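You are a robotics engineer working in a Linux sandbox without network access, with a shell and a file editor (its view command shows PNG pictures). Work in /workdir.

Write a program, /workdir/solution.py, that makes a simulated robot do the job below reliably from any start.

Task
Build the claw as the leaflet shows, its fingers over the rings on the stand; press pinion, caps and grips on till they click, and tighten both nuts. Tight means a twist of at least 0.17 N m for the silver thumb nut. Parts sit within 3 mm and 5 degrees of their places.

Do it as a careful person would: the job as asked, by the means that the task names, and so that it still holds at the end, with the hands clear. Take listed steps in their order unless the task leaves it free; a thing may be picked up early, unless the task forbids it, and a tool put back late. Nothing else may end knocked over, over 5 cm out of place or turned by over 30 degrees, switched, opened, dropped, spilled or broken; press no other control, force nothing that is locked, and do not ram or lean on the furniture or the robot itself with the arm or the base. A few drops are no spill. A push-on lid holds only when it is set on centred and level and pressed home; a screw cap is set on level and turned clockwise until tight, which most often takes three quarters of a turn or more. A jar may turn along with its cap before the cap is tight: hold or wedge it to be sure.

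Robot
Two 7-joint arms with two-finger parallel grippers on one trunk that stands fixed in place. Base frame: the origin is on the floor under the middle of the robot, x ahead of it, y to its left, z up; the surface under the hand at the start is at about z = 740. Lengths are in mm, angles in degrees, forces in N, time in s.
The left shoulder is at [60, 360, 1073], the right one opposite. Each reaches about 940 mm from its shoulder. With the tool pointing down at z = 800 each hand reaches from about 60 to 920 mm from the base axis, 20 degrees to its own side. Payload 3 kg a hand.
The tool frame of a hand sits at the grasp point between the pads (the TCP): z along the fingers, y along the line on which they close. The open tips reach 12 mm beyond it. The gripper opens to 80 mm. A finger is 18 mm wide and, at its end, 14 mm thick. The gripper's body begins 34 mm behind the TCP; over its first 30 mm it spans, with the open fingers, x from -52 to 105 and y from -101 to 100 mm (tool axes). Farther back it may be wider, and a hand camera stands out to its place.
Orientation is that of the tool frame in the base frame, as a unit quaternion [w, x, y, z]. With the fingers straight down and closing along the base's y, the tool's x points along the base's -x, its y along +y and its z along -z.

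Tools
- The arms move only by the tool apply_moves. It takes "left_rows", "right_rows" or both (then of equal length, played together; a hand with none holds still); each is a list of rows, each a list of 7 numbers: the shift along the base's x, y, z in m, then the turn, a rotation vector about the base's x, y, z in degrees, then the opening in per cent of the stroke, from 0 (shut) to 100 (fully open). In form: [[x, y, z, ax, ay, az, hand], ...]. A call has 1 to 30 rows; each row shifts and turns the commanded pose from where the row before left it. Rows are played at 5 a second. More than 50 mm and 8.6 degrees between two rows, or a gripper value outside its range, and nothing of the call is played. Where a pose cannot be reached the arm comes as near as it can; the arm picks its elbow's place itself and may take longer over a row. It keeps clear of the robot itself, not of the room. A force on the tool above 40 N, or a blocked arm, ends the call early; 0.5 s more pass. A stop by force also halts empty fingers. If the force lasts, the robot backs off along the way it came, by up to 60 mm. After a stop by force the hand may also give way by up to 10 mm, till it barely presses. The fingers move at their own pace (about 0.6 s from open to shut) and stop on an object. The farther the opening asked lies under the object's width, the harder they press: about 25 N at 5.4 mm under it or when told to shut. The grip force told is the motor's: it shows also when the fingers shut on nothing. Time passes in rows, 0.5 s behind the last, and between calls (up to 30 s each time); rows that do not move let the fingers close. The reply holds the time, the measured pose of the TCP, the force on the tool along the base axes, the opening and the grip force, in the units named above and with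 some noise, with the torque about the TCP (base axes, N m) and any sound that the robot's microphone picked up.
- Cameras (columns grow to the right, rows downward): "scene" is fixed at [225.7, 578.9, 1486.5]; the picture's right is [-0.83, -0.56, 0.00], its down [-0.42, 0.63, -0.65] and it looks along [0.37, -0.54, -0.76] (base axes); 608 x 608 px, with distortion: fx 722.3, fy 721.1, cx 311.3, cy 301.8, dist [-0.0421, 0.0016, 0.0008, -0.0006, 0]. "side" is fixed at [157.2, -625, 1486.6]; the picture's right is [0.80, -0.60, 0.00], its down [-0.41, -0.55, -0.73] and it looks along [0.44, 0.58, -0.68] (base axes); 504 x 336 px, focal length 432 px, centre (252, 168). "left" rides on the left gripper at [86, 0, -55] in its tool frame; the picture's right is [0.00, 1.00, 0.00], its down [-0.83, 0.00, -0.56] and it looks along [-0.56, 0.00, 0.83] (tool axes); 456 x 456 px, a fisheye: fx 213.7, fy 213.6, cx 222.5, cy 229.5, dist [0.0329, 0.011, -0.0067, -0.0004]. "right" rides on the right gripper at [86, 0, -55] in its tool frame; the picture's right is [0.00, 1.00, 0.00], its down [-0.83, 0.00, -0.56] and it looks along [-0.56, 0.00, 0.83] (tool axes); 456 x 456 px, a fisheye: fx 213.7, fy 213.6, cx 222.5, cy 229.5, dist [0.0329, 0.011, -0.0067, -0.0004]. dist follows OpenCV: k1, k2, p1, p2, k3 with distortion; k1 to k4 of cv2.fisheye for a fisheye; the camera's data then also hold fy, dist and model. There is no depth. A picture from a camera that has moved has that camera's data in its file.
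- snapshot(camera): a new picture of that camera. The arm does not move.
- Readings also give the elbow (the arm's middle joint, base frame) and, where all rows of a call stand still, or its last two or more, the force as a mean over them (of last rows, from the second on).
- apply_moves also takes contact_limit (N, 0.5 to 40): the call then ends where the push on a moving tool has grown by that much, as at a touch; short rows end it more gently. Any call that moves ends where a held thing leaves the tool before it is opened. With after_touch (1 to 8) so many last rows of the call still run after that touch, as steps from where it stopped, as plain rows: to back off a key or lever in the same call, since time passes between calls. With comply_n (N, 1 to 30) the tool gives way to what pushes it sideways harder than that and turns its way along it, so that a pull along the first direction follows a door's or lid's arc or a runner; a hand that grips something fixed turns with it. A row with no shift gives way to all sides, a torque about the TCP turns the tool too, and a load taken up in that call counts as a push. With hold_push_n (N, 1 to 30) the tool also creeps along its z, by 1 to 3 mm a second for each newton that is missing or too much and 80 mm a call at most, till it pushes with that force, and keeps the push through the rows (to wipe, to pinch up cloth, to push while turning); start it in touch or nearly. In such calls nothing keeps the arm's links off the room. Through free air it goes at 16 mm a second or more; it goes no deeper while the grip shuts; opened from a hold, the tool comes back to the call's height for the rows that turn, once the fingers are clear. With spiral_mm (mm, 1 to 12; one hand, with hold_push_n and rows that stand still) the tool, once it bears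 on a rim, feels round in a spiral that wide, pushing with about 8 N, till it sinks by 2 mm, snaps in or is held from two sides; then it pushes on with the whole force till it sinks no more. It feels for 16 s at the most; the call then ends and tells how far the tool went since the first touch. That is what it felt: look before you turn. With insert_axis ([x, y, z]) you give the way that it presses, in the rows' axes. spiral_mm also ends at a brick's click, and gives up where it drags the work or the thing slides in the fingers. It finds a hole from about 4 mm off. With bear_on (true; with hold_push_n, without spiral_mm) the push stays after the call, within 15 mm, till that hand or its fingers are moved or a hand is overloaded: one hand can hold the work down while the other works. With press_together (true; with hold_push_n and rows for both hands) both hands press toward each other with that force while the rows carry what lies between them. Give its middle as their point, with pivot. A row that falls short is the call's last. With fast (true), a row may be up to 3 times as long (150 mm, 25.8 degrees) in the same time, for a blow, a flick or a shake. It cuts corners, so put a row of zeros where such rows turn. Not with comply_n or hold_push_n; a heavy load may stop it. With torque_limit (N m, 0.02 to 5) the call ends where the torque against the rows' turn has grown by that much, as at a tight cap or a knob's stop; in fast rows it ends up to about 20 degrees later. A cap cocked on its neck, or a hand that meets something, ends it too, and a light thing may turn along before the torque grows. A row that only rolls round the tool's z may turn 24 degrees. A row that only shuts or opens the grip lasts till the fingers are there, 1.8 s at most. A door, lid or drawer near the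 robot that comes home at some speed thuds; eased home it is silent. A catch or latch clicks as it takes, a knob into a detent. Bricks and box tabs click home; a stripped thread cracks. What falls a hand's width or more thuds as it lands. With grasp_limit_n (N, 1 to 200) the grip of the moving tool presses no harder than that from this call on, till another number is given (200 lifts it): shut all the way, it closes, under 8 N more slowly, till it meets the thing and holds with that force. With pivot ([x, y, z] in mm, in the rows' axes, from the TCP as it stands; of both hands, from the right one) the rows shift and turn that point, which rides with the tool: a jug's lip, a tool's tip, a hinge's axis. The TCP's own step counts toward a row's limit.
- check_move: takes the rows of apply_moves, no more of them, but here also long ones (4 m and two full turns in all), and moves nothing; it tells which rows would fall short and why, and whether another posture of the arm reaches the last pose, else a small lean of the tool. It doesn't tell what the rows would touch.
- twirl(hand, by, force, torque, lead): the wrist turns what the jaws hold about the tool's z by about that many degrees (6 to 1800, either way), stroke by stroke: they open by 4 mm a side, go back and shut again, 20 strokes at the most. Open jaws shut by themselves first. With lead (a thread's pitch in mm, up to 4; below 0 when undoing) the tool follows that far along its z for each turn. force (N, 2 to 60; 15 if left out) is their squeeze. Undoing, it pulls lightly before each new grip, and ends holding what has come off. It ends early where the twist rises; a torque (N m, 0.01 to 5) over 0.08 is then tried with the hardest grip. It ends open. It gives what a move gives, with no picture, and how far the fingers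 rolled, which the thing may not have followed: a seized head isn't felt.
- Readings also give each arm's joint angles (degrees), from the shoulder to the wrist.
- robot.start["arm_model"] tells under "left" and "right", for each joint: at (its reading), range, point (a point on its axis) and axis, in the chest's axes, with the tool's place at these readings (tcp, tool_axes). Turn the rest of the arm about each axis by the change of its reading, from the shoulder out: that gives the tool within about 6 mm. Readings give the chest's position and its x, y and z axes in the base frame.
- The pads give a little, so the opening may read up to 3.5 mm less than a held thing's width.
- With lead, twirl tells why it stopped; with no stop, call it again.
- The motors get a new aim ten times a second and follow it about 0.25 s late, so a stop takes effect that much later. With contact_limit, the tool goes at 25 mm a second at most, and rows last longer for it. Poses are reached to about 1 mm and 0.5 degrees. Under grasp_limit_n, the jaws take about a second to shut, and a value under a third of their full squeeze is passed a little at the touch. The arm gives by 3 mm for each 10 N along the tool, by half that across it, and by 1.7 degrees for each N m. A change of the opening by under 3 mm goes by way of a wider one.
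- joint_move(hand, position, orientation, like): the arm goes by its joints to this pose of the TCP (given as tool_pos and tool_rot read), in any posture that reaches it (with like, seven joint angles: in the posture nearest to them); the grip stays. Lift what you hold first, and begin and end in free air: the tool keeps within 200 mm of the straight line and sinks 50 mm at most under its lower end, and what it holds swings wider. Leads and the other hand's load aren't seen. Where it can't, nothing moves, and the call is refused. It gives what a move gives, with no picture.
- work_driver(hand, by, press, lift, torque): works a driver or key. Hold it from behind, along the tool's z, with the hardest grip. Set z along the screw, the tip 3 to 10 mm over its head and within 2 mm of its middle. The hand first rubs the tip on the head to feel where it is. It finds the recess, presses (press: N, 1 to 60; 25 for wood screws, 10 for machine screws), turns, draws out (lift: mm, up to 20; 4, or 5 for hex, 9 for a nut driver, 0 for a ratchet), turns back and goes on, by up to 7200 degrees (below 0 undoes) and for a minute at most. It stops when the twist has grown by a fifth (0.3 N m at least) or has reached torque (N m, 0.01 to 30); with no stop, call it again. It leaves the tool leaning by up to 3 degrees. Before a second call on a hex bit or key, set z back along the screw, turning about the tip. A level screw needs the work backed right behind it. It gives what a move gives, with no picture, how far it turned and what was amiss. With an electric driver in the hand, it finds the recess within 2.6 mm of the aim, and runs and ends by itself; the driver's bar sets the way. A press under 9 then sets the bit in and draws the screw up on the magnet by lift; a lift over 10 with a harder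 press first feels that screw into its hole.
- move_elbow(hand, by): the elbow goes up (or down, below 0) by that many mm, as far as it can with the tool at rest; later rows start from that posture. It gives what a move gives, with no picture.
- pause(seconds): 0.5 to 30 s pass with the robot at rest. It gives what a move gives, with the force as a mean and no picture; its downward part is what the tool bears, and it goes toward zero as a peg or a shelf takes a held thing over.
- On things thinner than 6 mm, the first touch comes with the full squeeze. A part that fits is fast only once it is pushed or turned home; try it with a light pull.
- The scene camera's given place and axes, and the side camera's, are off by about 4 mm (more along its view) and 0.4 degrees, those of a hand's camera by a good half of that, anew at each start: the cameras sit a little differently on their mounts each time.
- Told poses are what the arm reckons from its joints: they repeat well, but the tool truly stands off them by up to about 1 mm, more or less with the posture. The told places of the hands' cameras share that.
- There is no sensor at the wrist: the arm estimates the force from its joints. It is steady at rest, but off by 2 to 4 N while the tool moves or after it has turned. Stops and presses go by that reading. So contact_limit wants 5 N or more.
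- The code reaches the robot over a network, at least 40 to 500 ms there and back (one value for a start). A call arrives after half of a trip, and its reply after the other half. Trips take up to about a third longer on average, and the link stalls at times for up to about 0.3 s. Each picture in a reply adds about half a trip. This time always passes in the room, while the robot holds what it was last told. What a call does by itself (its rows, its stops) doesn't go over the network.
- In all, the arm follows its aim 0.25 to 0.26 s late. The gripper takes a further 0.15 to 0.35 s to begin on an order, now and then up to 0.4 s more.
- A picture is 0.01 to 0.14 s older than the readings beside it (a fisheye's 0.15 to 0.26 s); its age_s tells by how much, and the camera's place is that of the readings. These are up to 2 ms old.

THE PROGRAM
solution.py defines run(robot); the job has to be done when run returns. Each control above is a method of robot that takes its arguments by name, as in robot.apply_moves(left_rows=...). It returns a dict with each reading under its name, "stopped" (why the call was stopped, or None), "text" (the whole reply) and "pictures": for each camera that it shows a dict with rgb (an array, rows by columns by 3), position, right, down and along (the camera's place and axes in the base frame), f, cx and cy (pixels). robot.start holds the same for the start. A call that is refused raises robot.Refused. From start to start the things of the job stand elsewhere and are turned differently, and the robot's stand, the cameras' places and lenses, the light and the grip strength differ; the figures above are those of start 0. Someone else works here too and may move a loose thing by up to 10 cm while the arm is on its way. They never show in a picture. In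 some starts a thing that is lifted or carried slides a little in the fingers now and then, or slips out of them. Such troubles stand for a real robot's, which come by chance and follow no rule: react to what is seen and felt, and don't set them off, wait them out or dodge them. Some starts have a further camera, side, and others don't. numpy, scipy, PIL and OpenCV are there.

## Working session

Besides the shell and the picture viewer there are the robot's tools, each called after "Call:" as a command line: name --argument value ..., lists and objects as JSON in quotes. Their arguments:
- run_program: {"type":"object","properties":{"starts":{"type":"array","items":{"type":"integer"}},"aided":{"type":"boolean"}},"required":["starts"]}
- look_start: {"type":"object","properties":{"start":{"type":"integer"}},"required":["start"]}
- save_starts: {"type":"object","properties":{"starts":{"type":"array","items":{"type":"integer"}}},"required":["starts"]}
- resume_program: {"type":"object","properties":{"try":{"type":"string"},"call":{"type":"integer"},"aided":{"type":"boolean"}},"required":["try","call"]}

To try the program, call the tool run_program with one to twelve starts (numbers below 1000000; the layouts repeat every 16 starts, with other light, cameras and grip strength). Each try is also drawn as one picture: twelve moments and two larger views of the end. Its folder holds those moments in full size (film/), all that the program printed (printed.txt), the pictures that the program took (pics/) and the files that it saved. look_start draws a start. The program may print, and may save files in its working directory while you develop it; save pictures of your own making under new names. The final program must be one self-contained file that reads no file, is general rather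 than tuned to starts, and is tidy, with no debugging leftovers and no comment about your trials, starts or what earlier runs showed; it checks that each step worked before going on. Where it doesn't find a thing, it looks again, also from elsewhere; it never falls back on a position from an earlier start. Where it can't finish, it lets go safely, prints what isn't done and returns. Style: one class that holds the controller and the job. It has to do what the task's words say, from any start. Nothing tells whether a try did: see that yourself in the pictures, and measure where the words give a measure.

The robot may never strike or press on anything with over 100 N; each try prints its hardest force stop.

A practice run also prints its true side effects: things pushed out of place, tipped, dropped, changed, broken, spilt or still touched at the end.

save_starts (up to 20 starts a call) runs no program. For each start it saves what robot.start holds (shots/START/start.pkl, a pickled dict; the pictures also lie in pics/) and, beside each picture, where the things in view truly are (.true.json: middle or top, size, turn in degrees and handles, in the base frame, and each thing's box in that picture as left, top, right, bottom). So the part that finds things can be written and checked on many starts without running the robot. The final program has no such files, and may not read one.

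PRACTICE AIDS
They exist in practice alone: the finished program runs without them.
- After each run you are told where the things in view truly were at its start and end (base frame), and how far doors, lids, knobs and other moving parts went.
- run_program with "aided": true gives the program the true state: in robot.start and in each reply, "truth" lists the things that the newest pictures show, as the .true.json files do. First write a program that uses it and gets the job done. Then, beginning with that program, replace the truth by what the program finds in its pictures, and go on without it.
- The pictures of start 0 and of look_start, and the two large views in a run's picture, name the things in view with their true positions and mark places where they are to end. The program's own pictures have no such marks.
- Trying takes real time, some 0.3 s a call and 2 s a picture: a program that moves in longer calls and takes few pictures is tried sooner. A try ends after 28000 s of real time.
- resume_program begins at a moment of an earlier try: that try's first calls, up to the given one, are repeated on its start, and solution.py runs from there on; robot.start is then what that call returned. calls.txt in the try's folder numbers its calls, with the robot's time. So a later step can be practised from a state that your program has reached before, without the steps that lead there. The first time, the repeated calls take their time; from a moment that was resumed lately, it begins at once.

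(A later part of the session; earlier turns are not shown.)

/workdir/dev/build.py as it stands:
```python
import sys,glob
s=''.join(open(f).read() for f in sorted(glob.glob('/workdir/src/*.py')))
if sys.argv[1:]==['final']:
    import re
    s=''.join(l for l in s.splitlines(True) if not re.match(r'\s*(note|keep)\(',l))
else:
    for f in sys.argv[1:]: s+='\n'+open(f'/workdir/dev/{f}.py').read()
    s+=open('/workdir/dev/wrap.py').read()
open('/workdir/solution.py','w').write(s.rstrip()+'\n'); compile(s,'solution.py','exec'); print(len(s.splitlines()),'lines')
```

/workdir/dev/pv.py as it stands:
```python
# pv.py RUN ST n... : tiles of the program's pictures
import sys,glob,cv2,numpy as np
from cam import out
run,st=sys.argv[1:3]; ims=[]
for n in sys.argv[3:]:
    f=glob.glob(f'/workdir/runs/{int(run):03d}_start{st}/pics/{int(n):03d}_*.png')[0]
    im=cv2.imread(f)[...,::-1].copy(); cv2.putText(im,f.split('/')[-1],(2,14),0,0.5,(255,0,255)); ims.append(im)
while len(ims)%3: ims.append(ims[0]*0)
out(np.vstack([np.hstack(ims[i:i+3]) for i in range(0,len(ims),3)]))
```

View /workdir/v/a.png

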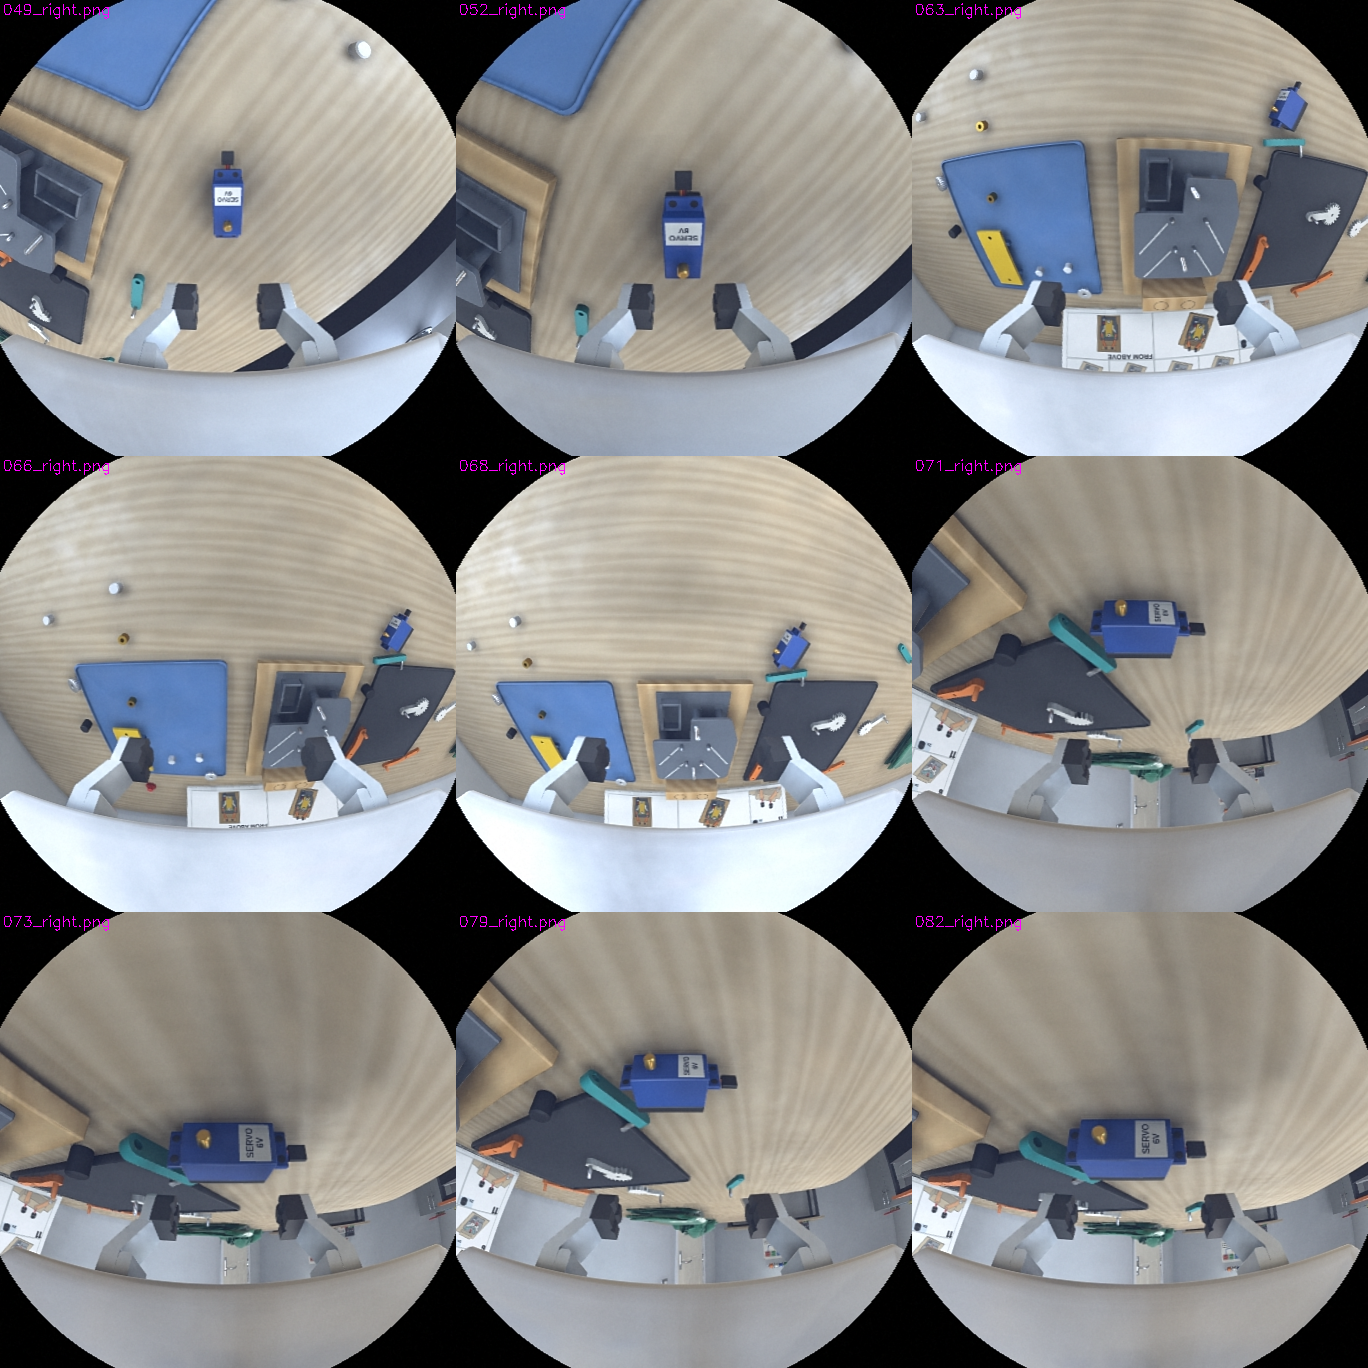

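```bash
cd /workdir && cat src/e_robot.py; cat dev/wrap.py
```

```text
# ---------------------------------------------------------------- the arms

HANDS = {'left': 1, 'right': -1}
DOWN = pose(pitch=180)
MOUNT = pose(85.6, 0, -54.7, pitch=-34.25) @ pose(yaw=90)


def pointing(x, y, z, yaw=0.0, tilt=0.0):
    """A tool pose: fingers down, the camera toward the robot at yaw 0, and lowered by the tilt."""
    return pose(x, y, z, yaw, -tilt) @ DOWN


def raised(tool, by):
    return pose(z=by) @ tool


def shoulder(hand):
    return np.array([60, 360 * HANDS[hand], 1073])


def coordinates(hand, tool):
    """A tool pose as position, lean (a level rotation vector) and yaw, the yaw unwound as the wrist's joint has it."""
    axis = tool[:3, 2]
    tip = np.r_[unit(np.array([axis[1], -axis[0]])) * np.degrees(np.arccos(np.clip(-axis[2], -1, 1))), 0]
    middle = mid_yaw(hand, tool)
    yaw = heading(twist(np.r_[0, 0, 0, -tip]) @ tool @ DOWN)
    return np.r_[tool[:3, 3], tip[:2], middle + wrap(yaw - middle)]


def from_coordinates(values):
    return twist(np.r_[values[:5], 0]) @ pose(yaw=values[5]) @ DOWN


def bearing(hand, tool):
    x, y, _ = apply(tool, (0, 0, -207)) - shoulder(hand)
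    return np.degrees(np.arctan2(y, x))


def mid_yaw(hand, tool):
    """The yaw at which the wrist is in the middle of its roll."""
    return bearing(hand, tool) - 45 * HANDS[hand]


def wrist_roll(hand, tool):
    return coordinates(hand, tool)[5] - mid_yaw(hand, tool)


def spare_reach(hand, tool):
    """How much farther the arm could stretch at this pose."""
    x, y, z = (shoulder(hand) - tool[:3, 3]) @ tool[:3, :3]
    return 719 - np.hypot(np.hypot(x, y) - 88, z + 207)


def block(x0, x1, y0, y1, z0, z1, step):
    """Points on the faces of a box."""
    ticks = [np.linspace(low, high, int(abs(high - low) / step) + 2) for low, high in ((x0, x1), (y0, y1), (z0, z1))]
    points = np.stack(np.meshgrid(*ticks, indexing='ij'), -1)
    skin = np.ones(points.shape[:3], bool)
    skin[1:-1, 1:-1, 1:-1] = False
    return points[skin]


JAW = np.vstack([block(-9, 9, 0, 14, -4.5, 12, 3)] + [block(-11, 11, out - 10, out, z - 2, z, 3.5)
                                                      for z, out in ((-8, 17), (-13, 21), (-19, 26), (-27, 28))])
PALM = np.vstack([block(-30, 23, -106, 106, -64, -31, 6), block(-55, -27, -20, 20, -64, -39, 6),
                  block(20, 111, -20, 20, -80, -44, 6), block(-45, 45, -100, 100, -100, -70, 20)])
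WRIST = 60 * unit(block(-1, 1, -1, 1, -1, 0, 0.25))


def clearance(hand, tool, things, width=70, margin=10, spare=0.5):
    """The least distance from the table and from things of a hand whose jaws shut by the margin onto this width."""
    wrist = np.r_[88 * unit(apply(inverse(tool), shoulder(hand))[:2]), -207]
    palm = np.vstack([apply(tool, PALM), WRIST + apply(tool, wrist)])
    height = palm[:, 2].min() - TABLE + 1
    if height < 0:
        return height
    jaw = JAW * (1 + (spare - 0.5) / 9, 1, 1)
    jaw[:, 1] += width / 2 + np.interp(JAW[:, 1], (0, 14), (1.7, margin / 2 + spare))
    return min(height, gap(np.vstack([apply(tool, jaw), apply(tool, jaw * (1, -1, 1)), palm]), things))


def strain(hand, tool):
    """A cost that grows toward the ends of the arm's reach and roll, on the far side, and as the wrist straightens."""
    stretch, across = spare_reach(hand, tool), max(-apply(tool, [(0, 0, 0), (0, 0, -207)])[:, 1] * HANDS[hand])
    if stretch < 2 or across > 220:
        return np.inf
    roll = abs(wrist_roll(hand, tool))
    if roll > 156:
        return np.inf
    outward = np.degrees(np.arcsin(tool[:2, 2] @ polar(1, bearing(hand, tool))))
    return (max(25 - stretch, 0) ** 2 / 50 + roll / 80 + max(roll - 124, 0) / 6 + max(across - 60, 0) / 30
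            + max(outward - 20, 0) ** 2 / 40)


def in_reach(hand, tool):
    """The pose drawn toward the shoulder as far as the arm needs it."""
    return pose(*polar(min(spare_reach(hand, tool) - 15, 0), bearing(hand, tool))) @ tool


def settling(kind, ups):
    """A cost for a part to tip from each of these ways up (in its axes) into each resting pose, upright being best."""
    if PERIODS[kind] < 180:
        ups = np.c_[-np.hypot(ups[:, 0], ups[:, 1]), np.zeros(len(ups)), ups[:, 2]]
    resting = np.array(RESTS[kind])[:, 2, :3]
    return np.degrees(np.arccos(np.clip(ups @ resting.T, -1, 1)) + np.arccos(np.clip(resting[:, 2], -1, 1)) / 1.7)


def grasps(kind, place, fitting):
    """The ways to take a part that lies at this place, for fitting it or just for moving it.

    Each is (cost, tool, width, aside); with aside, the tool stands that far off and one jaw sweeps the part in.
    """
    upright = lean(place) < 4
    floor = apply(place, SHAPES[kind].points)[:, 2].min()
    ups = np.array([pointing(0, 0, 0, 0, tilt)[2, :3] for tilt in range(-45, 26, 5)])
    for spot in HOLDS[kind]:
        if fitting and (spot.cost is None or not upright):
            continue
        x, y, z = apply(place, (spot.x, spot.y, (spot.low + spot.high) / 2))
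        if spot.yaw is not None:
            across = (place @ pose(yaw=spot.yaw, roll=spot.roll))[:3, 1]
            yaws = np.degrees(np.arctan2(-across[0], across[1])) + np.array([0, 180] if abs(across[2]) < 0.5 else [])
        elif abs(place[2, 2]) > 0.85:
            yaws = heading(place) + np.arange(0, 360, 12 if fitting else 6)
        else:
            yaws = np.degrees(np.arctan2(place[1, 2], place[0, 2])) + np.array([0, 180])
        low = max(place[2, 3] + spot.low, TABLE + 0.4) if upright else max(floor + 1.3, z - 6)
        top = place[2, 3] + spot.high if upright else z + 4
        off_centre = np.hypot(*(SHAPES[kind].centre[:2] - (spot.x, spot.y)))
        own = spot.cost if fitting else off_centre / 6 + 15 * (spot.width < 8)
        tilts = [0] if fitting and kind == 'nut' else range(-50, 51, 5)
        stances = list(product([0] if fitting else (0, -6, 6, -12, 12), (0, 2.2, 3.5, 6), [0]))
        if not fitting and off_centre < 9:
            stances += product([0], [1.2], np.array([-1, -0.5, 0.5, 1]) * (70 - spot.width) / 2)
        for tilt, (roll, up, aside) in product(tilts, stances):
            slant = abs(np.sin(np.radians(roll)))
            lost = up + slant * (spot.width + 16)
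            bite = top - low - lost
            corner = 12 * np.cos(np.radians(tilt)) + 9 * abs(np.sin(np.radians(tilt))) + slant * (spot.width / 2 + 17)
            cost = own + abs(tilt) / 4 + tilt / 10 + tilt ** 2 / 100 + 12 * lost / max(bite, 1) + abs(aside)
            for back, yaw in enumerate(yaws if bite > (4 if fitting else 2.3) else ()):
                tool = pose(x, y, low + up + corner, yaw, -tilt, roll) @ pose(y=aside - roll / 5.7) @ DOWN
                if fitting:
                    crooked = 4 * (back and PERIODS[kind] == 360)
                else:
                    held = tool[:3, :3].T @ place[:3, :3]
                    crooked = 30 * abs(held[1, 2]) + (1 + lean(place) / 90) * settling(kind, ups @ held).min()
                yield cost + crooked, tool, spot.width, aside


# Ways for the jaws to stand round a part, the tightest last: cost, margin, room to spare and the clearance due.
TAKING = [(0, 10, 2.5, 0.9), (1, 6, 2.5, 0.9), (5, 3.6, 2.5, 0.9),
          (8, 6, 0.5, 0.9), (12, 3.6, 0.5, 0.9), (80, 3.6, 0.5, -0.5)]
LEAVING = [(0, 10, 0.5, 0.9), (2, 6, 0.5, 0.9), (6, 3.6, 0.5, 0.9)]
BRUSHING = [(2, 2.4, 0.5, -1.5)]
# The heights from which the hand looks at a part before it takes it.
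LOOKS = 65, 22


def room(hand, tool, width, things, choices):
    """The cost and the opening with which the jaws are clear of things round a part of this width."""
    def clear(choice):
        return clearance(hand, tool, things, width, *choice[1:3]) > choice[3]

    if not clear(choices[-1]):
        return np.inf, None
    cost, margin, _, _ = next(filter(clear, choices))
    return cost, width + margin


def alike(tool, other):
    """Whether two tool poses put the jaws in much the same place."""
    return np.linalg.norm(apply(tool - other, (0, 0, 10))) < 6 and abs(tool[:3, 1] @ other[:3, 1]) > 0.9


def slides(part, shift, things):
    """Whether a part can be pushed along by this shift without meeting any of the things."""
    points = apply(raised(part.place, 1.5), SHAPES[part.kind].points)
    return gap(np.vstack([points + share * shift for share in np.linspace(0, 1, 12)]), things) > 1


def plan_carry(part, goals, around, there, focus, misses):
    """The cheapest way to take a part from among the things around it and, with goals, to set it at one of them."""
    best = SimpleNamespace(part=part, cost=np.inf)
    ways = sorted(grasps(part.kind, part.place, bool(goals)), key=lambda item: item[0])
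    for (own, tool, width, aside), hand in product(ways, HANDS):
        if own >= best.cost:
            break
        cost = own + strain(hand, tool) + 15 * sum(alike(tool, miss) for miss in misses)
        if cost >= best.cost:
            continue
        grasp = inverse(part.place) @ tool
        affordable = [choice for choice in TAKING if cost + choice[0] < best.cost]
        extra, opening = room(hand, tool, width + 2 * abs(aside), around + solids([part]), affordable)
        if not opening or aside and not slides(part, 2 * aside * tool[:3, 1], around):
            continue
        extra += 8 * sum(hidden(part, raised(tool, height), there) for height in LOOKS)
        plan = dict(part=part, hand=hand, grasp=grasp, width=width, aside=aside, opening=opening)
        if not goals and cost + extra < best.cost:
            best = SimpleNamespace(**plan, cost=cost + extra)
        for turn, goal in goals.items():
            end = goal @ grasp
            total = cost + extra + strain(hand, end) + np.linalg.norm((end @ MOUNT)[:2, 3] - focus[:2]) / 60
            if total < best.cost:
                more, release = room(hand, end, width, there, LEAVING + BRUSHING * (part.kind == 'servo'))
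                if total + more < best.cost:
                    best = SimpleNamespace(**plan, cost=total + more, turn=turn, release=release)
    return best


def plan_rest(hand, kind, held, opening, spot, yaw):
    """The tool pose that lays a held part at this spot, as upright as it can and at about this yaw, and its place."""
    points = apply(held, SHAPES[kind].points)
    hull = np.vstack([points, JAW + (0, opening / 2, 1), PALM])
    found = []
    for turn, tilt in product(range(0, 360, 15), np.arange(-50, 51, 2.5)):
        tool = pointing(0, 0, 0, turn, tilt)
        x, y, _ = spot - apply(tool @ held, SHAPES[kind].centre)
        tool = pose(x, y, TABLE - apply(tool, hull)[:, 2].min()) @ tool
        fall = apply(tool, points)[:, 2].min() - TABLE
        askew = abs(wrap(heading(tool @ held) - yaw, max(PERIODS[kind], 1)))
        outward = tool[:2, 2] @ polar(1, bearing(hand, tool))
        costs = settling(kind, (tool @ held)[2:3, :3])[0] + 2 * fall + askew / 20 + 5 * outward + strain(hand, tool)
        found.append((costs.min(), tool, RESTS[kind][costs.argmin()]))
    _, tool, rest = min(found, key=lambda item: item[0])
    if PERIODS[kind] < 180 and lean(rest) > 1:
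        return tool, pose(*spot, heading(tool @ held @ pose(pitch=-90))) @ rest
    return tool, pose(*spot, heading(tool @ held @ inverse(rest))) @ rest


def plan_reach(place, yaws, things, width):
    """The hand and the tool pose that most easily bring the fingertips to this place, at one of these yaws."""
    found = []
    for hand, yaw, tilt in product(HANDS, yaws, range(-36, 37, 9)):
        tool = raised(place @ pointing(0, 0, 0, yaw, tilt) @ pose(z=-12), abs(tilt) / 6)
        cramped = max(-clearance(hand, tool, things, width), 0)
        found.append((abs(tilt) / 3 + strain(hand, tool) + 10 * cramped, hand, tool))
    return min(found, key=lambda item: item[0])[1:]




# ======== development only
import pickle as _pickle, time as _time
np.set_printoptions(suppress=True, linewidth=220, precision=2)
_LOG = open('log.txt', 'w')
_PKL = open('calls.pkl', 'wb')
_N = [0, 0.0]
def note(*a):
    print(f'[{_N[0]} {_N[1]:.0f}s]', *[round(float(x), 2) if isinstance(x, (float, np.floating)) else x for x in a], file=_LOG, flush=True)
def keep(tag, thing):
    _pickle.dump(dict(n=_N[0], name='keep', tag=tag, thing=thing), _PKL); _PKL.flush()
class _Enough(Exception): pass
class _Spy:
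    def __init__(s, r):
        s._r = r; s.start = r.start; s.Refused = r.Refused
        _pickle.dump(dict(n=0, name='start', args={}, reply=dict(r.start)), _PKL)
    def __getattr__(s, name):
        def f(**kw):
            _N[0] += 1
            if _N[1] > globals().get('LIMIT', 1e9): raise _Enough()
            try: r = getattr(s._r, name)(**kw)
            except s._r.Refused as e: note('REFUSED', name, str(e)[:300]); raise
            _N[1] = r.get('time', _N[1])
            _pickle.dump(dict(n=_N[0], name=name, args=kw, reply=dict(r)), _PKL); _PKL.flush()
            if r.get('stopped') and 'asked' not in r['stopped']: note('STOPPED', r['stopped'][:300])
            return r
        return f
_run = run
def run(robot):
    t = _time.process_time()
    try: _run(_Spy(robot))
    except _Enough: print('time limit')
    finally: note('cpu', _time.process_time() - t)
```

```bash
cd /workdir && python dev/build.py x3
```

```text
2046 lines
```

Call:
run_program --starts '[96,100,101,105,106,107,110]' --aided true

```text
start 96: the program ran to its end; ended at 1088 s after 539 calls; force stops 0; side effects: none; picture: runs/025_start96/film.png
truly, at the start (base frame, mm): claw body middle [698.0, -60.0, 775.0], turned -91.0 degrees; blue servo middle [656.0, -245.0, 762.0], turned -143.0 degrees; geared arm middle [514.0, 133.0, 752.0], turned -103.0 degrees; straight link middle [845.0, 188.0, 752.0], turned -171.0 degrees; left claw finger middle [703.0, 211.0, 755.0], turned -169.0 degrees; short brass spacer middle [464.0, -282.0, 745.0], turned -92.0 degrees; geared arm middle [612.0, 162.0, 756.0], turned -90.0 degrees; straight link middle [477.0, 28.0, 752.0], turned -78.0 degrees; right claw finger middle [576.0, 325.0, 751.0], turned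 -99.0 degrees; short brass spacer middle [506.0, -322.0, 745.0], turned -94.0 degrees; claw cover middle [722.0, -334.0, 754.0], turned -90.0 degrees; red pinion middle [751.0, -189.0, 752.0], turned 158.0 degrees; push-on cap middle [650.0, -440.0, 746.0], turned 2.0 degrees; push-on cap middle [398.0, -269.0, 746.0], turned 110.0 degrees; rubber grip middle [753.0, 95.0, 753.0], turned 88.0 degrees; silver thumb nut middle [636.0, -377.0, 750.0], turned -107.0 degrees
truly, at the end (base frame, mm): claw body middle [699.0, -58.0, 775.0], turned -91.0 degrees; blue servo middle [613.0, -88.0, 776.0], turned -91.0 degrees; geared arm middle [668.0, -86.0, 800.0], turned -126.0 degrees; straight link middle [711.0, -83.0, 800.0], turned -127.0 degrees; left claw finger middle [745.0, -26.0, 807.0], turned -92.0 degrees; geared arm middle [669.0, -29.0, 800.0], turned -57.0 degrees; straight link middle [713.0, -33.0, 800.0], turned -57.0 degrees; right claw finger middle [743.0, -92.0, 807.0], turned -91.0 degrees; claw cover middle [665.0, -57.0, 800.0], turned 88.0 degrees; red pinion middle [629.0, -89.0, 796.0], turned -91.0 degrees; push-on cap middle [694.0, -104.0, 810.0], turned 33.0 degrees; push-on cap middle [696.0, -11.0, 810.0], turned 138.0 degrees; rubber grip middle [793.0, -80.0, 814.0], turned 41.0 degrees; silver thumb nut middle [710.0, -58.0, 809.0], turned -114.0 degrees; push-on cap middle [731.0, -98.0, 810.0], turned -25.0 degrees; push-on cap middle [734.0, -20.0, 810.0], turned -79.0 degrees
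Setback: the nut is not tight.
Setback: the left finger lies otherwise than it seemed.
The claw is built.

start 100: the program ran to its end; ended at 1152 s after 535 calls; force stops 0; side effects: none; picture: runs/025_start100/film.png
truly, at the start (base frame, mm): claw body middle [673.0, -66.0, 775.0], turned -89.0 degrees; blue servo middle [585.0, -472.0, 758.0], turned -55.0 degrees; geared arm middle [609.0, 362.0, 752.0], turned 70.0 degrees; straight link middle [509.0, 194.0, 752.0], turned 114.0 degrees; left claw finger middle [731.0, 202.0, 755.0], turned -90.0 degrees; short brass spacer middle [790.0, -256.0, 749.0], turned 149.0 degrees; geared arm middle [426.0, 210.0, 752.0], turned 155.0 degrees; straight link middle [753.0, 258.0, 756.0], turned 97.0 degrees; right claw finger middle [650.0, 119.0, 755.0], turned 81.0 degrees; short brass spacer middle [750.0, -398.0, 745.0], turned 179.0 degrees; claw cover middle [722.0, -334.0, 754.0], turned -90.0 degrees; red pinion middle [681.0, -417.0, 748.0], turned -168.0 degrees; push-on cap middle [509.0, -290.0, 746.0], turned -96.0 degrees; push-on cap middle [892.0, -292.0, 746.0], turned 62.0 degrees; rubber grip middle [516.0, -46.0, 749.0], turned 32.0 degrees; silver thumb nut middle [628.0, -204.0, 750.0], turned 7.0 degrees
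truly, at the end (base frame, mm): claw body middle [672.0, -64.0, 775.0], turned -90.0 degrees; blue servo middle [587.0, -97.0, 776.0], turned -90.0 degrees; geared arm middle [642.0, -93.0, 800.0], turned -125.0 degrees; straight link middle [685.0, -39.0, 800.0], turned -55.0 degrees; left claw finger middle [718.0, -31.0, 807.0], turned -90.0 degrees; geared arm middle [642.0, -36.0, 800.0], turned -55.0 degrees; straight link middle [686.0, -90.0, 800.0], turned -125.0 degrees; right claw finger middle [718.0, -98.0, 807.0], turned -90.0 degrees; claw cover middle [639.0, -65.0, 800.0], turned 90.0 degrees; red pinion middle [603.0, -97.0, 796.0], turned -17.0 degrees; push-on cap middle [668.0, -18.0, 810.0], turned -64.0 degrees; push-on cap middle [668.0, -111.0, 810.0], turned -177.0 degrees; rubber grip middle [768.0, -85.0, 814.0], turned -105.0 degrees; silver thumb nut middle [593.0, -64.0, 809.0], turned 100.0 degrees; push-on cap middle [707.0, -104.0, 810.0], turned -66.0 degrees; push-on cap middle [706.0, -25.0, 810.0], turned -56.0 degrees
The claw is built.

start 101: the program ran to its end; ended at 1180 s after 507 calls; force stops 0; side effects: none; picture: runs/025_start101/film.png
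truly, at the start (base frame, mm): claw body middle [673.0, 40.0, 775.0], turned -90.0 degrees; blue servo middle [475.0, -52.0, 758.0], turned 32.0 degrees; geared arm middle [640.0, 286.0, 756.0], turned -172.0 degrees; straight link middle [496.0, 112.0, 752.0], turned 13.0 degrees; left claw finger middle [809.0, 370.0, 751.0], turned -143.0 degrees; short brass spacer middle [615.0, -209.0, 749.0], turned 106.0 degrees; geared arm middle [659.0, 427.0, 752.0], turned 34.0 degrees; straight link middle [493.0, 419.0, 752.0], turned -26.0 degrees; right claw finger middle [737.0, 172.0, 755.0], turned 74.0 degrees; short brass spacer middle [520.0, -199.0, 745.0], turned 98.0 degrees; claw cover middle [722.0, -234.0, 754.0], turned -90.0 degrees; red pinion middle [863.0, -240.0, 748.0], turned -65.0 degrees; push-on cap middle [482.0, -311.0, 746.0], turned 146.0 degrees; push-on cap middle [748.0, -170.0, 750.0], turned -170.0 degrees; rubber grip middle [671.0, -316.0, 749.0], turned -58.0 degrees; silver thumb nut middle [584.0, -299.0, 748.0], turned -166.0 degrees
truly, at the end (base frame, mm): claw body middle [672.0, 40.0, 775.0], turned -91.0 degrees; blue servo middle [586.0, 9.0, 776.0], turned -90.0 degrees; geared arm middle [642.0, 70.0, 800.0], turned -55.0 degrees; straight link middle [686.0, 66.0, 800.0], turned -56.0 degrees; left claw finger middle [718.0, 73.0, 807.0], turned -91.0 degrees; geared arm middle [641.0, 12.0, 800.0], turned -126.0 degrees; straight link middle [685.0, 15.0, 800.0], turned -126.0 degrees; right claw finger middle [716.0, 6.0, 807.0], turned -90.0 degrees; claw cover middle [638.0, 40.0, 800.0], turned 89.0 degrees; red pinion middle [602.0, 9.0, 796.0], turned -89.0 degrees; push-on cap middle [667.0, -7.0, 810.0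], turned 178.0 degrees; push-on cap middle [705.0, 0.0, 810.0], turned -157.0 degrees; rubber grip middle [766.0, 19.0, 814.0], turned -118.0 degrees; silver thumb nut middle [683.0, 40.0, 809.0], turned 135.0 degrees; push-on cap middle [706.0, 80.0, 810.0], turned -47.0 degrees; push-on cap middle [668.0, 88.0, 810.0], turned -163.0 degrees
The claw is built.

start 105: the program ran to its end; ended at 1256 s after 558 calls; force stops 0; side effects: none; picture: runs/025_start105/film.png
truly, at the start (base frame, mm): claw body middle [723.0, -10.0, 775.0], turned -90.0 degrees; blue servo middle [658.0, -146.0, 762.0], turned 133.0 degrees; geared arm middle [531.0, 119.0, 752.0], turned 11.0 degrees; straight link middle [584.0, 356.0, 752.0], turned -38.0 degrees; left claw finger middle [810.0, 178.0, 755.0], turned 67.0 degrees; short brass spacer middle [741.0, -367.0, 745.0], turned 172.0 degrees; geared arm middle [662.0, 174.0, 756.0], turned 98.0 degrees; straight link middle [507.0, 18.0, 752.0], turned 114.0 degrees; right claw finger middle [831.0, 358.0, 751.0], turned -116.0 degrees; short brass spacer middle [870.0, -80.0, 745.0], turned 4.0 degrees; claw cover middle [772.0, -284.0, 754.0], turned -90.0 degrees; red pinion middle [653.0, -367.0, 748.0], turned 131.0 degrees; push-on cap middle [550.0, -90.0, 746.0], turned -77.0 degrees; push-on cap middle [584.0, -380.0, 746.0], turned -11.0 degrees; rubber grip middle [475.0, -207.0, 749.0], turned -64.0 degrees; silver thumb nut middle [503.0, -103.0, 746.0], turned 129.0 degrees
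truly, at the end (base frame, mm): claw body middle [683.0, -8.0, 775.0], turned -91.0 degrees; blue servo middle [598.0, -39.0, 776.0], turned -91.0 degrees; geared arm middle [653.0, -36.0, 800.0], turned -126.0 degrees; straight link middle [696.0, -33.0, 800.0], turned -125.0 degrees; left claw finger middle [728.0, 25.0, 807.0], turned -91.0 degrees; geared arm middle [653.0, 22.0, 800.0], turned -55.0 degrees; straight link middle [697.0, 18.0, 800.0], turned -55.0 degrees; right claw finger middle [728.0, -41.0, 807.0], turned -91.0 degrees; claw cover middle [650.0, -8.0, 800.0], turned 89.0 degrees; red pinion middle [613.0, -39.0, 796.0], turned -92.0 degrees; push-on cap middle [717.0, -47.0, 810.0], turned -48.0 degrees; push-on cap middle [679.0, 40.0, 810.0], turned 20.0 degrees; rubber grip middle [778.0, -29.0, 814.0], turned -111.0 degrees; silver thumb nut middle [604.0, -7.0, 809.0], turned -162.0 degrees; push-on cap middle [717.0, 32.0, 810.0], turned -58.0 degrees; push-on cap middle [679.0, -54.0, 810.0], turned -14.0 degrees
Setback: the servo is not where it was seen.
Setback: the right finger lies otherwise than it seemed.
The claw is built.

start 106: the program ran to its end; ended at 2030 s after 816 calls; force stops 0; side effects: none; picture: runs/025_start106/film.png
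truly, at the start (base frame, mm): claw body middle [794.0, 34.0, 775.0], turned -90.0 degrees; blue servo middle [934.0, -275.0, 758.0], turned -76.0 degrees; geared arm middle [662.0, 420.0, 752.0], turned 24.0 degrees; straight link middle [604.0, 53.0, 752.0], turned -116.0 degrees; left claw finger middle [844.0, 244.0, 755.0], turned 84.0 degrees; short brass spacer middle [679.0, -333.0, 745.0], turned -170.0 degrees; geared arm middle [712.0, 262.0, 756.0], turned -90.0 degrees; straight link middle [700.0, 320.0, 756.0], turned 95.0 degrees; right claw finger middle [546.0, 238.0, 751.0], turned -25.0 degrees; short brass spacer middle [540.0, -214.0, 745.0], turned 80.0 degrees; claw cover middle [822.0, -234.0, 754.0], turned -90.0 degrees; red pinion middle [888.0, 168.0, 752.0], turned -113.0 degrees; push-on cap middle [794.0, 135.0, 746.0], turned -52.0 degrees; push-on cap middle [775.0, -139.0, 750.0], turned -124.0 degrees; rubber grip middle [788.0, 188.0, 753.0], turned 134.0 degrees; silver thumb nut middle [747.0, -322.0, 746.0], turned -108.0 degrees
truly, at the end (base frame, mm): claw body middle [754.0, 35.0, 775.0], turned -91.0 degrees; blue servo middle [668.0, 3.0, 776.0], turned -91.0 degrees; geared arm middle [724.0, 6.0, 800.0], turned -125.0 degrees; straight link middle [767.0, 10.0, 800.0], turned -124.0 degrees; left claw finger middle [801.0, 67.0, 807.0], turned -90.0 degrees; geared arm middle [725.0, 63.0, 800.0], turned -57.0 degrees; straight link middle [768.0, 60.0, 800.0], turned -57.0 degrees; right claw finger middle [799.0, 2.0, 807.0], turned -90.0 degrees; claw cover middle [721.0, 35.0, 800.0], turned 90.0 degrees; red pinion middle [684.0, 3.0, 796.0], turned -53.0 degrees; push-on cap middle [789.0, 73.0, 810.0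], turned -22.0 degrees; push-on cap middle [788.0, -5.0, 810.0], turned -4.0 degrees; rubber grip middle [788.0, 188.0, 753.0], turned 134.0 degrees; silver thumb nut middle [765.0, 35.0, 809.0], turned -88.0 degrees; push-on cap middle [750.0, -12.0, 810.0], turned -45.0 degrees; push-on cap middle [752.0, 80.0, 810.0], turned -15.0 degrees
Setback: the left finger lies otherwise than it seemed.
Setback: the grip is not where it was seen.
Setback: the grip is not where it was seen.
Setback: the grip lies otherwise than it seemed.
Setback: the grip lies otherwise than it seemed.
time limit

start 107: the program ran to its end; ended at 1314 s after 555 calls; force stops 0; side effects: none; picture: runs/025_start107/film.png
truly, at the start (base frame, mm): claw body middle [733.0, 0.0, 775.0], turned -90.0 degrees; blue servo middle [655.0, -173.0, 762.0], turned -49.0 degrees; geared arm middle [538.0, 216.0, 752.0], turned 33.0 degrees; straight link middle [527.0, 49.0, 752.0], turned 81.0 degrees; left claw finger middle [766.0, 229.0, 755.0], turned -165.0 degrees; short brass spacer middle [545.0, -22.0, 745.0], turned -42.0 degrees; geared arm middle [676.0, 193.0, 756.0], turned -76.0 degrees; straight link middle [579.0, 310.0, 752.0], turned 133.0 degrees; right claw finger middle [788.0, 405.0, 751.0], turned -137.0 degrees; short brass spacer middle [840.0, -100.0, 745.0], turned -94.0 degrees; claw cover middle [772.0, -284.0, 754.0], turned -90.0 degrees; red pinion middle [518.0, -130.0, 748.0], turned -122.0 degrees; push-on cap middle [684.0, -423.0, 746.0], turned 28.0 degrees; push-on cap middle [677.0, -114.0, 746.0], turned 119.0 degrees; rubber grip middle [602.0, -368.0, 749.0], turned -40.0 degrees; silver thumb nut middle [612.0, -320.0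, 750.0], turned 86.0 degrees
truly, at the end (base frame, mm): claw body middle [694.0, 2.0, 775.0], turned -90.0 degrees; blue servo middle [609.0, -30.0, 776.0], turned -90.0 degrees; geared arm middle [665.0, -27.0, 800.0], turned -125.0 degrees; straight link middle [707.0, 28.0, 800.0], turned -54.0 degrees; left claw finger middle [739.0, 36.0, 807.0], turned -90.0 degrees; geared arm middle [664.0, 31.0, 800.0], turned -54.0 degrees; straight link middle [708.0, -23.0, 800.0], turned -125.0 degrees; right claw finger middle [740.0, -31.0, 807.0], turned -90.0 degrees; claw cover middle [661.0, 2.0, 800.0], turned 90.0 degrees; red pinion middle [625.0, -30.0, 796.0], turned 18.0 degrees; push-on cap middle [690.0, -45.0, 810.0], turned 58.0 degrees; push-on cap middle [727.0, 43.0, 810.0], turned -151.0 degrees; rubber grip middle [789.0, -18.0, 814.0], turned -70.0 degrees; silver thumb nut middle [615.0, 2.0, 809.0], turned 140.0 degrees; push-on cap middle [728.0, -38.0, 810.0], turned 135.0 degrees; push-on cap middle [689.0, 50.0, 810.0], turned -57.0 degrees
The claw is built.

start 110: the program ran to its end; ended at 1833 s after 813 calls; force stops 0; side effects: none; picture: runs/025_start110/film.png
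truly, at the start (base frame, mm): claw body middle [673.0, 90.0, 775.0], turned -90.0 degrees; blue servo middle [454.0, -2.0, 758.0], turned -9.0 degrees; geared arm middle [481.0, 308.0, 752.0], turned 111.0 degrees; straight link middle [755.0, 475.0, 752.0], turned 174.0 degrees; left claw finger middle [617.0, 262.0, 755.0], turned -6.0 degrees; short brass spacer middle [823.0, 67.0, 745.0], turned -58.0 degrees; geared arm middle [523.0, 405.0, 752.0], turned 30.0 degrees; straight link middle [729.0, 189.0, 752.0], turned 96.0 degrees; right claw finger middle [731.0, 273.0, 755.0], turned -90.0 degrees; short brass spacer middle [588.0, -50.0, 749.0], turned -127.0 degrees; claw cover middle [722.0, -184.0, 754.0], turned -90.0 degrees; red pinion middle [624.0, -320.0, 748.0], turned -151.0 degrees; push-on cap middle [527.0, 210.0, 746.0], turned 25.0 degrees; push-on cap middle [478.0, 112.0, 746.0], turned -24.0 degrees; rubber grip middle [712.0, -112.0, 753.0], turned -137.0 degrees; silver thumb nut middle [583.0, -153.0, 750.0], turned 8.0 degrees
truly, at the end (base frame, mm): claw body middle [634.0, 90.0, 775.0], turned -90.0 degrees; blue servo middle [549.0, 58.0, 776.0], turned -90.0 degrees; geared arm middle [604.0, 119.0, 800.0], turned -55.0 degrees; straight link middle [647.0, 66.0, 800.0], turned -124.0 degrees; left claw finger middle [679.0, 122.0, 807.0], turned -92.0 degrees; geared arm middle [604.0, 62.0, 800.0], turned -124.0 degrees; straight link middle [647.0, 115.0, 800.0], turned -56.0 degrees; right claw finger middle [680.0, 58.0, 807.0], turned -89.0 degrees; claw cover middle [599.0, 90.0, 800.0], turned 90.0 degrees; red pinion middle [564.0, 58.0, 796.0], turned -16.0 degrees; push-on cap middle [668.0, 129.0, 810.0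], turned -7.0 degrees; push-on cap middle [668.0, 52.0, 810.0], turned -53.0 degrees; rubber grip middle [712.0, -112.0, 753.0], turned -137.0 degrees; silver thumb nut middle [555.0, 90.0, 809.0], turned 126.0 degrees; push-on cap middle [630.0, 137.0, 810.0], turned -12.0 degrees; push-on cap middle [826.0, -63.0, 746.0], turned 84.0 degrees
Setback: stopped in row 11 (left hand): the held thing left the tool; the commanded pose is now the measured one.
Setback: the link is not in its place.
Setback: the link is not where it was seen.
Setback: the cap lies otherwise than it seemed.
Setback: the cap lies otherwise than it seemed.
Setback: the cap lies otherwise than it seemed.
Setback: the cap lies otherwise than it seemed.
Setback: the jaws find no good hold on the cap.
Setback: the jaws find no good hold on the cap.
Setback: the cap lies otherwise than it seemed.
Setback: the cap lies otherwise than it seemed.
Setback: the jaws find no good hold on the cap.
Setback: the cap lies otherwise than it seemed.
Setback: the cap lies otherwise than it seemed.
Stopped. Not done: cap, grip, grip, fingers over the rings.
```

```bash
cd /workdir; awk '/===== 15 cap/,0' runs/025_start110/log.txt | cut -c1-190 | grep -v " stand \| built " | head -90
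```

```text
[521 1228s] ===== 15 cap
[521 1228s] pick cap left cost 2.86 at [510. -75. 740.] grasp [ 0.   0.  14.5] tool [ -0.   0. -96.] open 10 10
[523 1234s]   loose [ 0.15  0.09  0.   -0.   -0.    0.  ] 0.58 0.57
[525 1237s]   loose [ 0.34 -0.24 -0.   -0.    0.   -0.  ] 0.53 0.52
[527 1242s]   shut [ 0.45  0.26  0.43  0.   -0.   -0.16] w 11.9
[530 1247s]   held [-0.05  0.08 -0.24  0.03 -0.01 -0.  ] 0.49 w 11.9
[532 1252s]   over2 [-0.36 -0.13  9.99  0.31 -0.01  0.42]
[533 1253s]   entry [0.04 0.5  3.79 0.32 0.11 0.42] above -0.21
[534 1255s]   down  [ 0.25 -0.01  0.29  0.2  -0.    0.32] True
[537 1260s] ===== 16 cap
[537 1260s] relocate inf
[537 1260s] pick cap right cost 55.99 at [831. -63. 746.] grasp [-9.5  0.   7. ] tool [ -3. -25.  -7.] open 10 -13
[540 1269s]   loose [   0.      0.35   11.92   -0.   -180.      0.33] 0.7 0.46
[540 1269s] SETBACK the cap lies otherwise than it seemed
[541 1272s] ===== 16 cap
[560 1294s] stock {'cap': 1} (740.0,)
[560 1294s]   found cap [825. -63. 746.] 0.46 0.45 lean 0.0
[560 1294s] pick cap right cost 10.92 at [825. -63. 740.] grasp [ 0.   0.  16.4] tool [  3. -15.  12.] open 10 10
[563 1309s]   loose [   5.39   -0.61    6.48 -125.6     3.62  125.6 ] 0.62 0.43
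[563 1309s] SETBACK the cap lies otherwise than it seemed
[564 1312s] ===== 16 cap
[564 1312s] relocate inf
[564 1312s] pick cap right cost 56.01 at [831. -63. 746.] grasp [-9.5  0.   7. ] tool [ -1. -25.  -3.] open 10 -13
[566 1315s]   loose [  0.    -0.25  11.79   0.   179.99   1.68] 0.69 0.43
[566 1315s] SETBACK the cap lies otherwise than it seemed
[567 1318s] ===== 16 cap
[586 1340s] stock {'cap': 1} (740.0,)
[593 1361s] stock {'cap': 1} (752.0, 787.0, 795.0, 802.0)
[621 1424s] stock {'cap': 1} (740.0,)
[621 1424s]   found cap [983. 175. 746.] 0.41 0.32 lean 90.0
[621 1424s] relocate inf
[621 1424s] SETBACK the jaws find no good hold on the cap
[621 1424s] ===== 16 cap
[621 1424s] relocate inf
[621 1424s] SETBACK the jaws find no good hold on the cap
[621 1424s] ===== 16 cap
[641 1456s] stock {'cap': 1} (740.0,)
[648 1474s] stock {'cap': 1} (752.0, 787.0, 795.0, 802.0)
[677 1536s] stock {'cap': 1} (740.0,)
[677 1536s]   found cap [826. -63. 746.] 0.44 0.44 lean 0.0
[677 1536s] pick cap right cost 10.92 at [826. -63. 740.] grasp [ 0.  -0.  16.4] tool [  3. -15.  12.] open 10 10
[680 1548s]   loose [   5.1    -0.53    6.48 -125.09    4.68  125.09] 0.63 0.44
[680 1548s] SETBACK the cap lies otherwise than it seemed
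[681 1552s] ===== 16 cap
[681 1552s] relocate inf
[681 1552s] pick cap right cost 56.0 at [831. -63. 746.] grasp [-9.5  0.   7. ] tool [ -2. -25.  -4.] open 10 -13
[683 1555s]   loose [  0.    -0.28  11.72   0.   180.     0.2 ] 0.63 0.4
[683 1555s] SETBACK the cap lies otherwise than it seemed
[684 1558s] ===== 16 cap
[703 1580s] stock {'cap': 1} (740.0,)
[710 1600s] stock {'cap': 1} (752.0, 787.0, 795.0, 802.0)
[739 1663s] stock {'cap': 1} (740.0,)
[739 1663s]   found cap [856. 160. 746.] 0.27 0.27 lean 0.0
[739 1663s] relocate inf
[739 1663s] SETBACK the jaws find no good hold on the cap
[739 1663s] ===== 16 cap
[760 1705s] stock {'cap': 1} (740.0,)
[768 1726s] stock {'cap': 1} (752.0, 787.0, 795.0, 802.0)
[797 1790s] stock {'cap': 1} (740.0,)
[797 1790s]   found cap [826. -63. 746.] 0.47 0.47 lean 0.0
[797 1790s] pick cap right cost 10.98 at [826. -63. 740.] grasp [ 0.  -0.  16.4] tool [  3. -15.  12.] open 10 10
[801 1806s]   loose [   4.88   -0.63    6.48 -123.25    8.39  123.25] 0.64 0.47
[801 1806s] SETBACK the cap lies otherwise than it seemed
[802 1809s] ===== 16 cap
[802 1809s] relocate inf
[802 1809s] pick cap right cost 55.99 at [831. -63. 746.] grasp [-9.5  0.   7. ] tool [ -3. -25.  -8.] open 10 -13
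[804 1812s]   loose [ -0.     0.77  11.46  -0.   179.98  -2.98] 0.69 0.43
[804 1812s] SETBACK the cap lies otherwise than it seemed
[806 1819s] END False
[813 1833s] cpu 343.59
```

```bash
cd /workdir && awk '/===== 17 grip/,0' runs/025_start106/log.txt | cut -c1-190 | grep -v " stand \| built " | head -70; grep -n "=====\|found\|relocate\|drawn" runs/025_start106/log.txt | cut -c1-150 | head -50
```

```text
[503 1170s] ===== 17 grip
[503 1170s] relocate 35.96
[503 1170s] pick grip right cost 0.03 at [ 616. -229.  740.] grasp [ 0.  -0.  16.7] tool [ 0. -0. 60.] open 10 -17
[505 1204s]   loose [ 0.04  0.29 -0.    0.   -0.   -0.  ] 0.77 0.77
[507 1206s]   loose [-0.1   0.13 -0.    0.    0.   -0.  ] 0.79 0.79
[509 1211s]   shut [-0.2   0.48 -0.16  0.06 -0.1  -0.1 ] w 16.2
[512 1220s] put down [470. -20. 740.] lean 0.0 above 0.8
[514 1224s] pick grip left cost 12.17 at [470. -20. 740.] grasp [ 0.   0.  19.1] tool [   2.  -20. -174.] open 10 10
[517 1265s]   loose [-0.3   0.21 -0.    0.    0.   -0.  ] 0.65 0.64
[519 1267s]   loose [ 0.    0.17 -0.    0.    0.   -0.  ] 0.67 0.67
[521 1272s]   shut [-0.85  0.24 -0.   -0.12  0.16  0.03] w 16.0
[524 1277s]   held [-0.16  0.2  -0.11  0.07 -0.02  0.03] 0.49 w 16.0
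[526 1282s]   over2 [ 0.44  0.21 16.61 -0.16 -0.03 -0.12]
[527 1284s]   entry [ 0.32  0.14 10.91 -0.16 -0.03 -0.12] above -0.09
[528 1286s]   down  [ 0.41 -0.3  -0.19 -0.16 -0.03 -0.12] True
[531 1292s] ===== 18 grip
[531 1292s] pick grip left cost 16.49 at [788. 188. 744.] grasp [ 0.  -0.  19.4] tool [ 25.  -3. -96.] open 10 10
[533 1313s]   loose [-0.54  0.87 -0.   -0.   -0.    0.  ] 0.28 0.27
[539 1325s] stock {'grip': 1} (740.0,)
[558 1369s] stock {'grip': 1} (740.0,)
[565 1388s] stock {'grip': 1} (752.0, 787.0, 795.0, 802.0)
[593 1450s] stock {'grip': 1} (740.0,)
[593 1450s]   found grip [339. 135. 749.] 0.24 0.24 lean 0.0
[593 1450s] SETBACK the grip is not where it was seen
[593 1450s] ===== 18 grip
[593 1450s] pick grip left cost 15.94 at [339. 135. 740.] grasp [-0.  -0.  19.4] tool [ 24.   8. -72.] open 10 10
[596 1490s]   loose [-2.89 -1.26 -0.    0.   -0.   -0.  ] 0.26 0.0
[602 1502s] stock {'grip': 1} (740.0,)
[621 1528s] stock {'grip': 1} (740.0,)
[628 1548s] stock {'grip': 1} (752.0, 787.0, 795.0, 802.0)
[657 1613s] stock {'grip': 1} (740.0,)
[657 1613s]   found grip [858.  52. 803.] 0.29 0.22 lean 90.91
[657 1613s] SETBACK the grip is not where it was seen
[657 1613s] ===== 18 grip
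[657 1613s] relocate inf
[657 1613s] pick grip left cost 156.48 at [853.  44. 803.] grasp [-10.5  -0.6   9.3] tool [-10. -17. -32.] open 10 -19
[660 1629s]   loose [  0.8  -10.81   9.24 -93.4   -3.55   1.93] 0.45 0.35
[660 1629s] SETBACK the grip lies otherwise than it seemed
[660 1629s] ===== 18 grip
[679 1652s] stock {'grip': 1} (740.0,)
[687 1673s] stock {'grip': 1} (752.0, 787.0, 795.0, 802.0)
[715 1736s] stock {'grip': 1} (740.0,)
[715 1736s]   found grip [661. 360. 753.] 0.22 0.22 lean 0.0
[715 1736s] pick grip left cost 15.96 at [661. 360. 744.] grasp [ 0.   0.  19.4] tool [ 24.   8. -72.] open 10 10
[719 1769s]   loose [ 0.25  4.81  3.9   0.   -0.   -0.  ] 0.32 0.31
[719 1769s] SETBACK the grip lies otherwise than it seemed
[720 1773s] ===== 18 grip
[739 1795s] stock {'grip': 1} (740.0,)
[746 1814s] stock {'grip': 1} (752.0, 787.0, 795.0, 802.0)
[775 1876s] stock {'grip': 1} (740.0,)
[775 1876s]   found grip [281.  47. 749.] 0.27 0.27 lean 0.0
[775 1876s] pick grip left cost 15.97 at [281.  47. 740.] grasp [ 0.   0.  19.4] tool [  19.  -17. -132.] open 10 10
[778 1916s]   loose [-5.99 -7.57 -0.   -0.   -0.   -0.  ] 0.27 0.27
[787 1933s] stock {'grip': 1} (740.0,)
[807 1977s] stock {'grip': 1} (740.0,)
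[815 1998s] stock {'grip': 1} (752.0, 787.0, 795.0, 802.0)
[817 2029s] cpu 579.03
3:[35 68s]   found pinion [886. 168. 751.] 0.26 0.26 lean 0.0
4:[35 68s]   found grip [788. 188. 753.] 0.3 0.3 lean 0.0
11:[53 143s] drawn [-40.46  -0.45  -0.2 ] 4.5
13:[56 148s] ===== 0 servo
14:[56 148s] relocate inf
35:[93 237s] ===== 1 arm
47:[109 265s] ===== 2 arm
60:[125 297s] ===== 3 pinion
61:[125 297s] relocate 22.93
78:[152 362s] ===== 4 link
90:[170 396s] ===== 5 link
102:[186 427s] ===== 6 spacer
114:[204 466s] ===== 7 spacer
126:[220 500s] ===== 8 cover
138:[237 536s] ===== 9 nut
171:[310 712s] ===== 10 nut
172:[310 712s] relocate inf
209:[393 914s] ===== 11 left finger
219:[399 934s] ===== 11 left finger
237:[420 983s] ===== 12 right finger
254:[438 1022s] ===== 13 cap
266:[454 1057s] ===== 14 cap
277:[471 1097s] ===== 15 cap
288:[487 1137s] ===== 16 cap
299:[503 1170s] ===== 17 grip
300:[503 1170s] relocate 35.96
316:[531 1292s] ===== 18 grip
323:[593 1450s]   found grip [339. 135. 749.] 0.24 0.24 lean 0.0
325:[593 1450s] ===== 18 grip
332:[657 1613s]   found grip [858.  52. 803.] 0.29 0.22 lean 90.91
334:[657 1613s] ===== 18 grip
335:[657 1613s] relocate inf
339:[660 1629s] ===== 18 grip
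343:[715 1736s]   found grip [661. 360. 753.] 0.22 0.22 lean 0.0
347:[720 1773s] ===== 18 grip
351:[775 1876s]   found grip [281.  47. 749.] 0.27 0.27 lean 0.0
```

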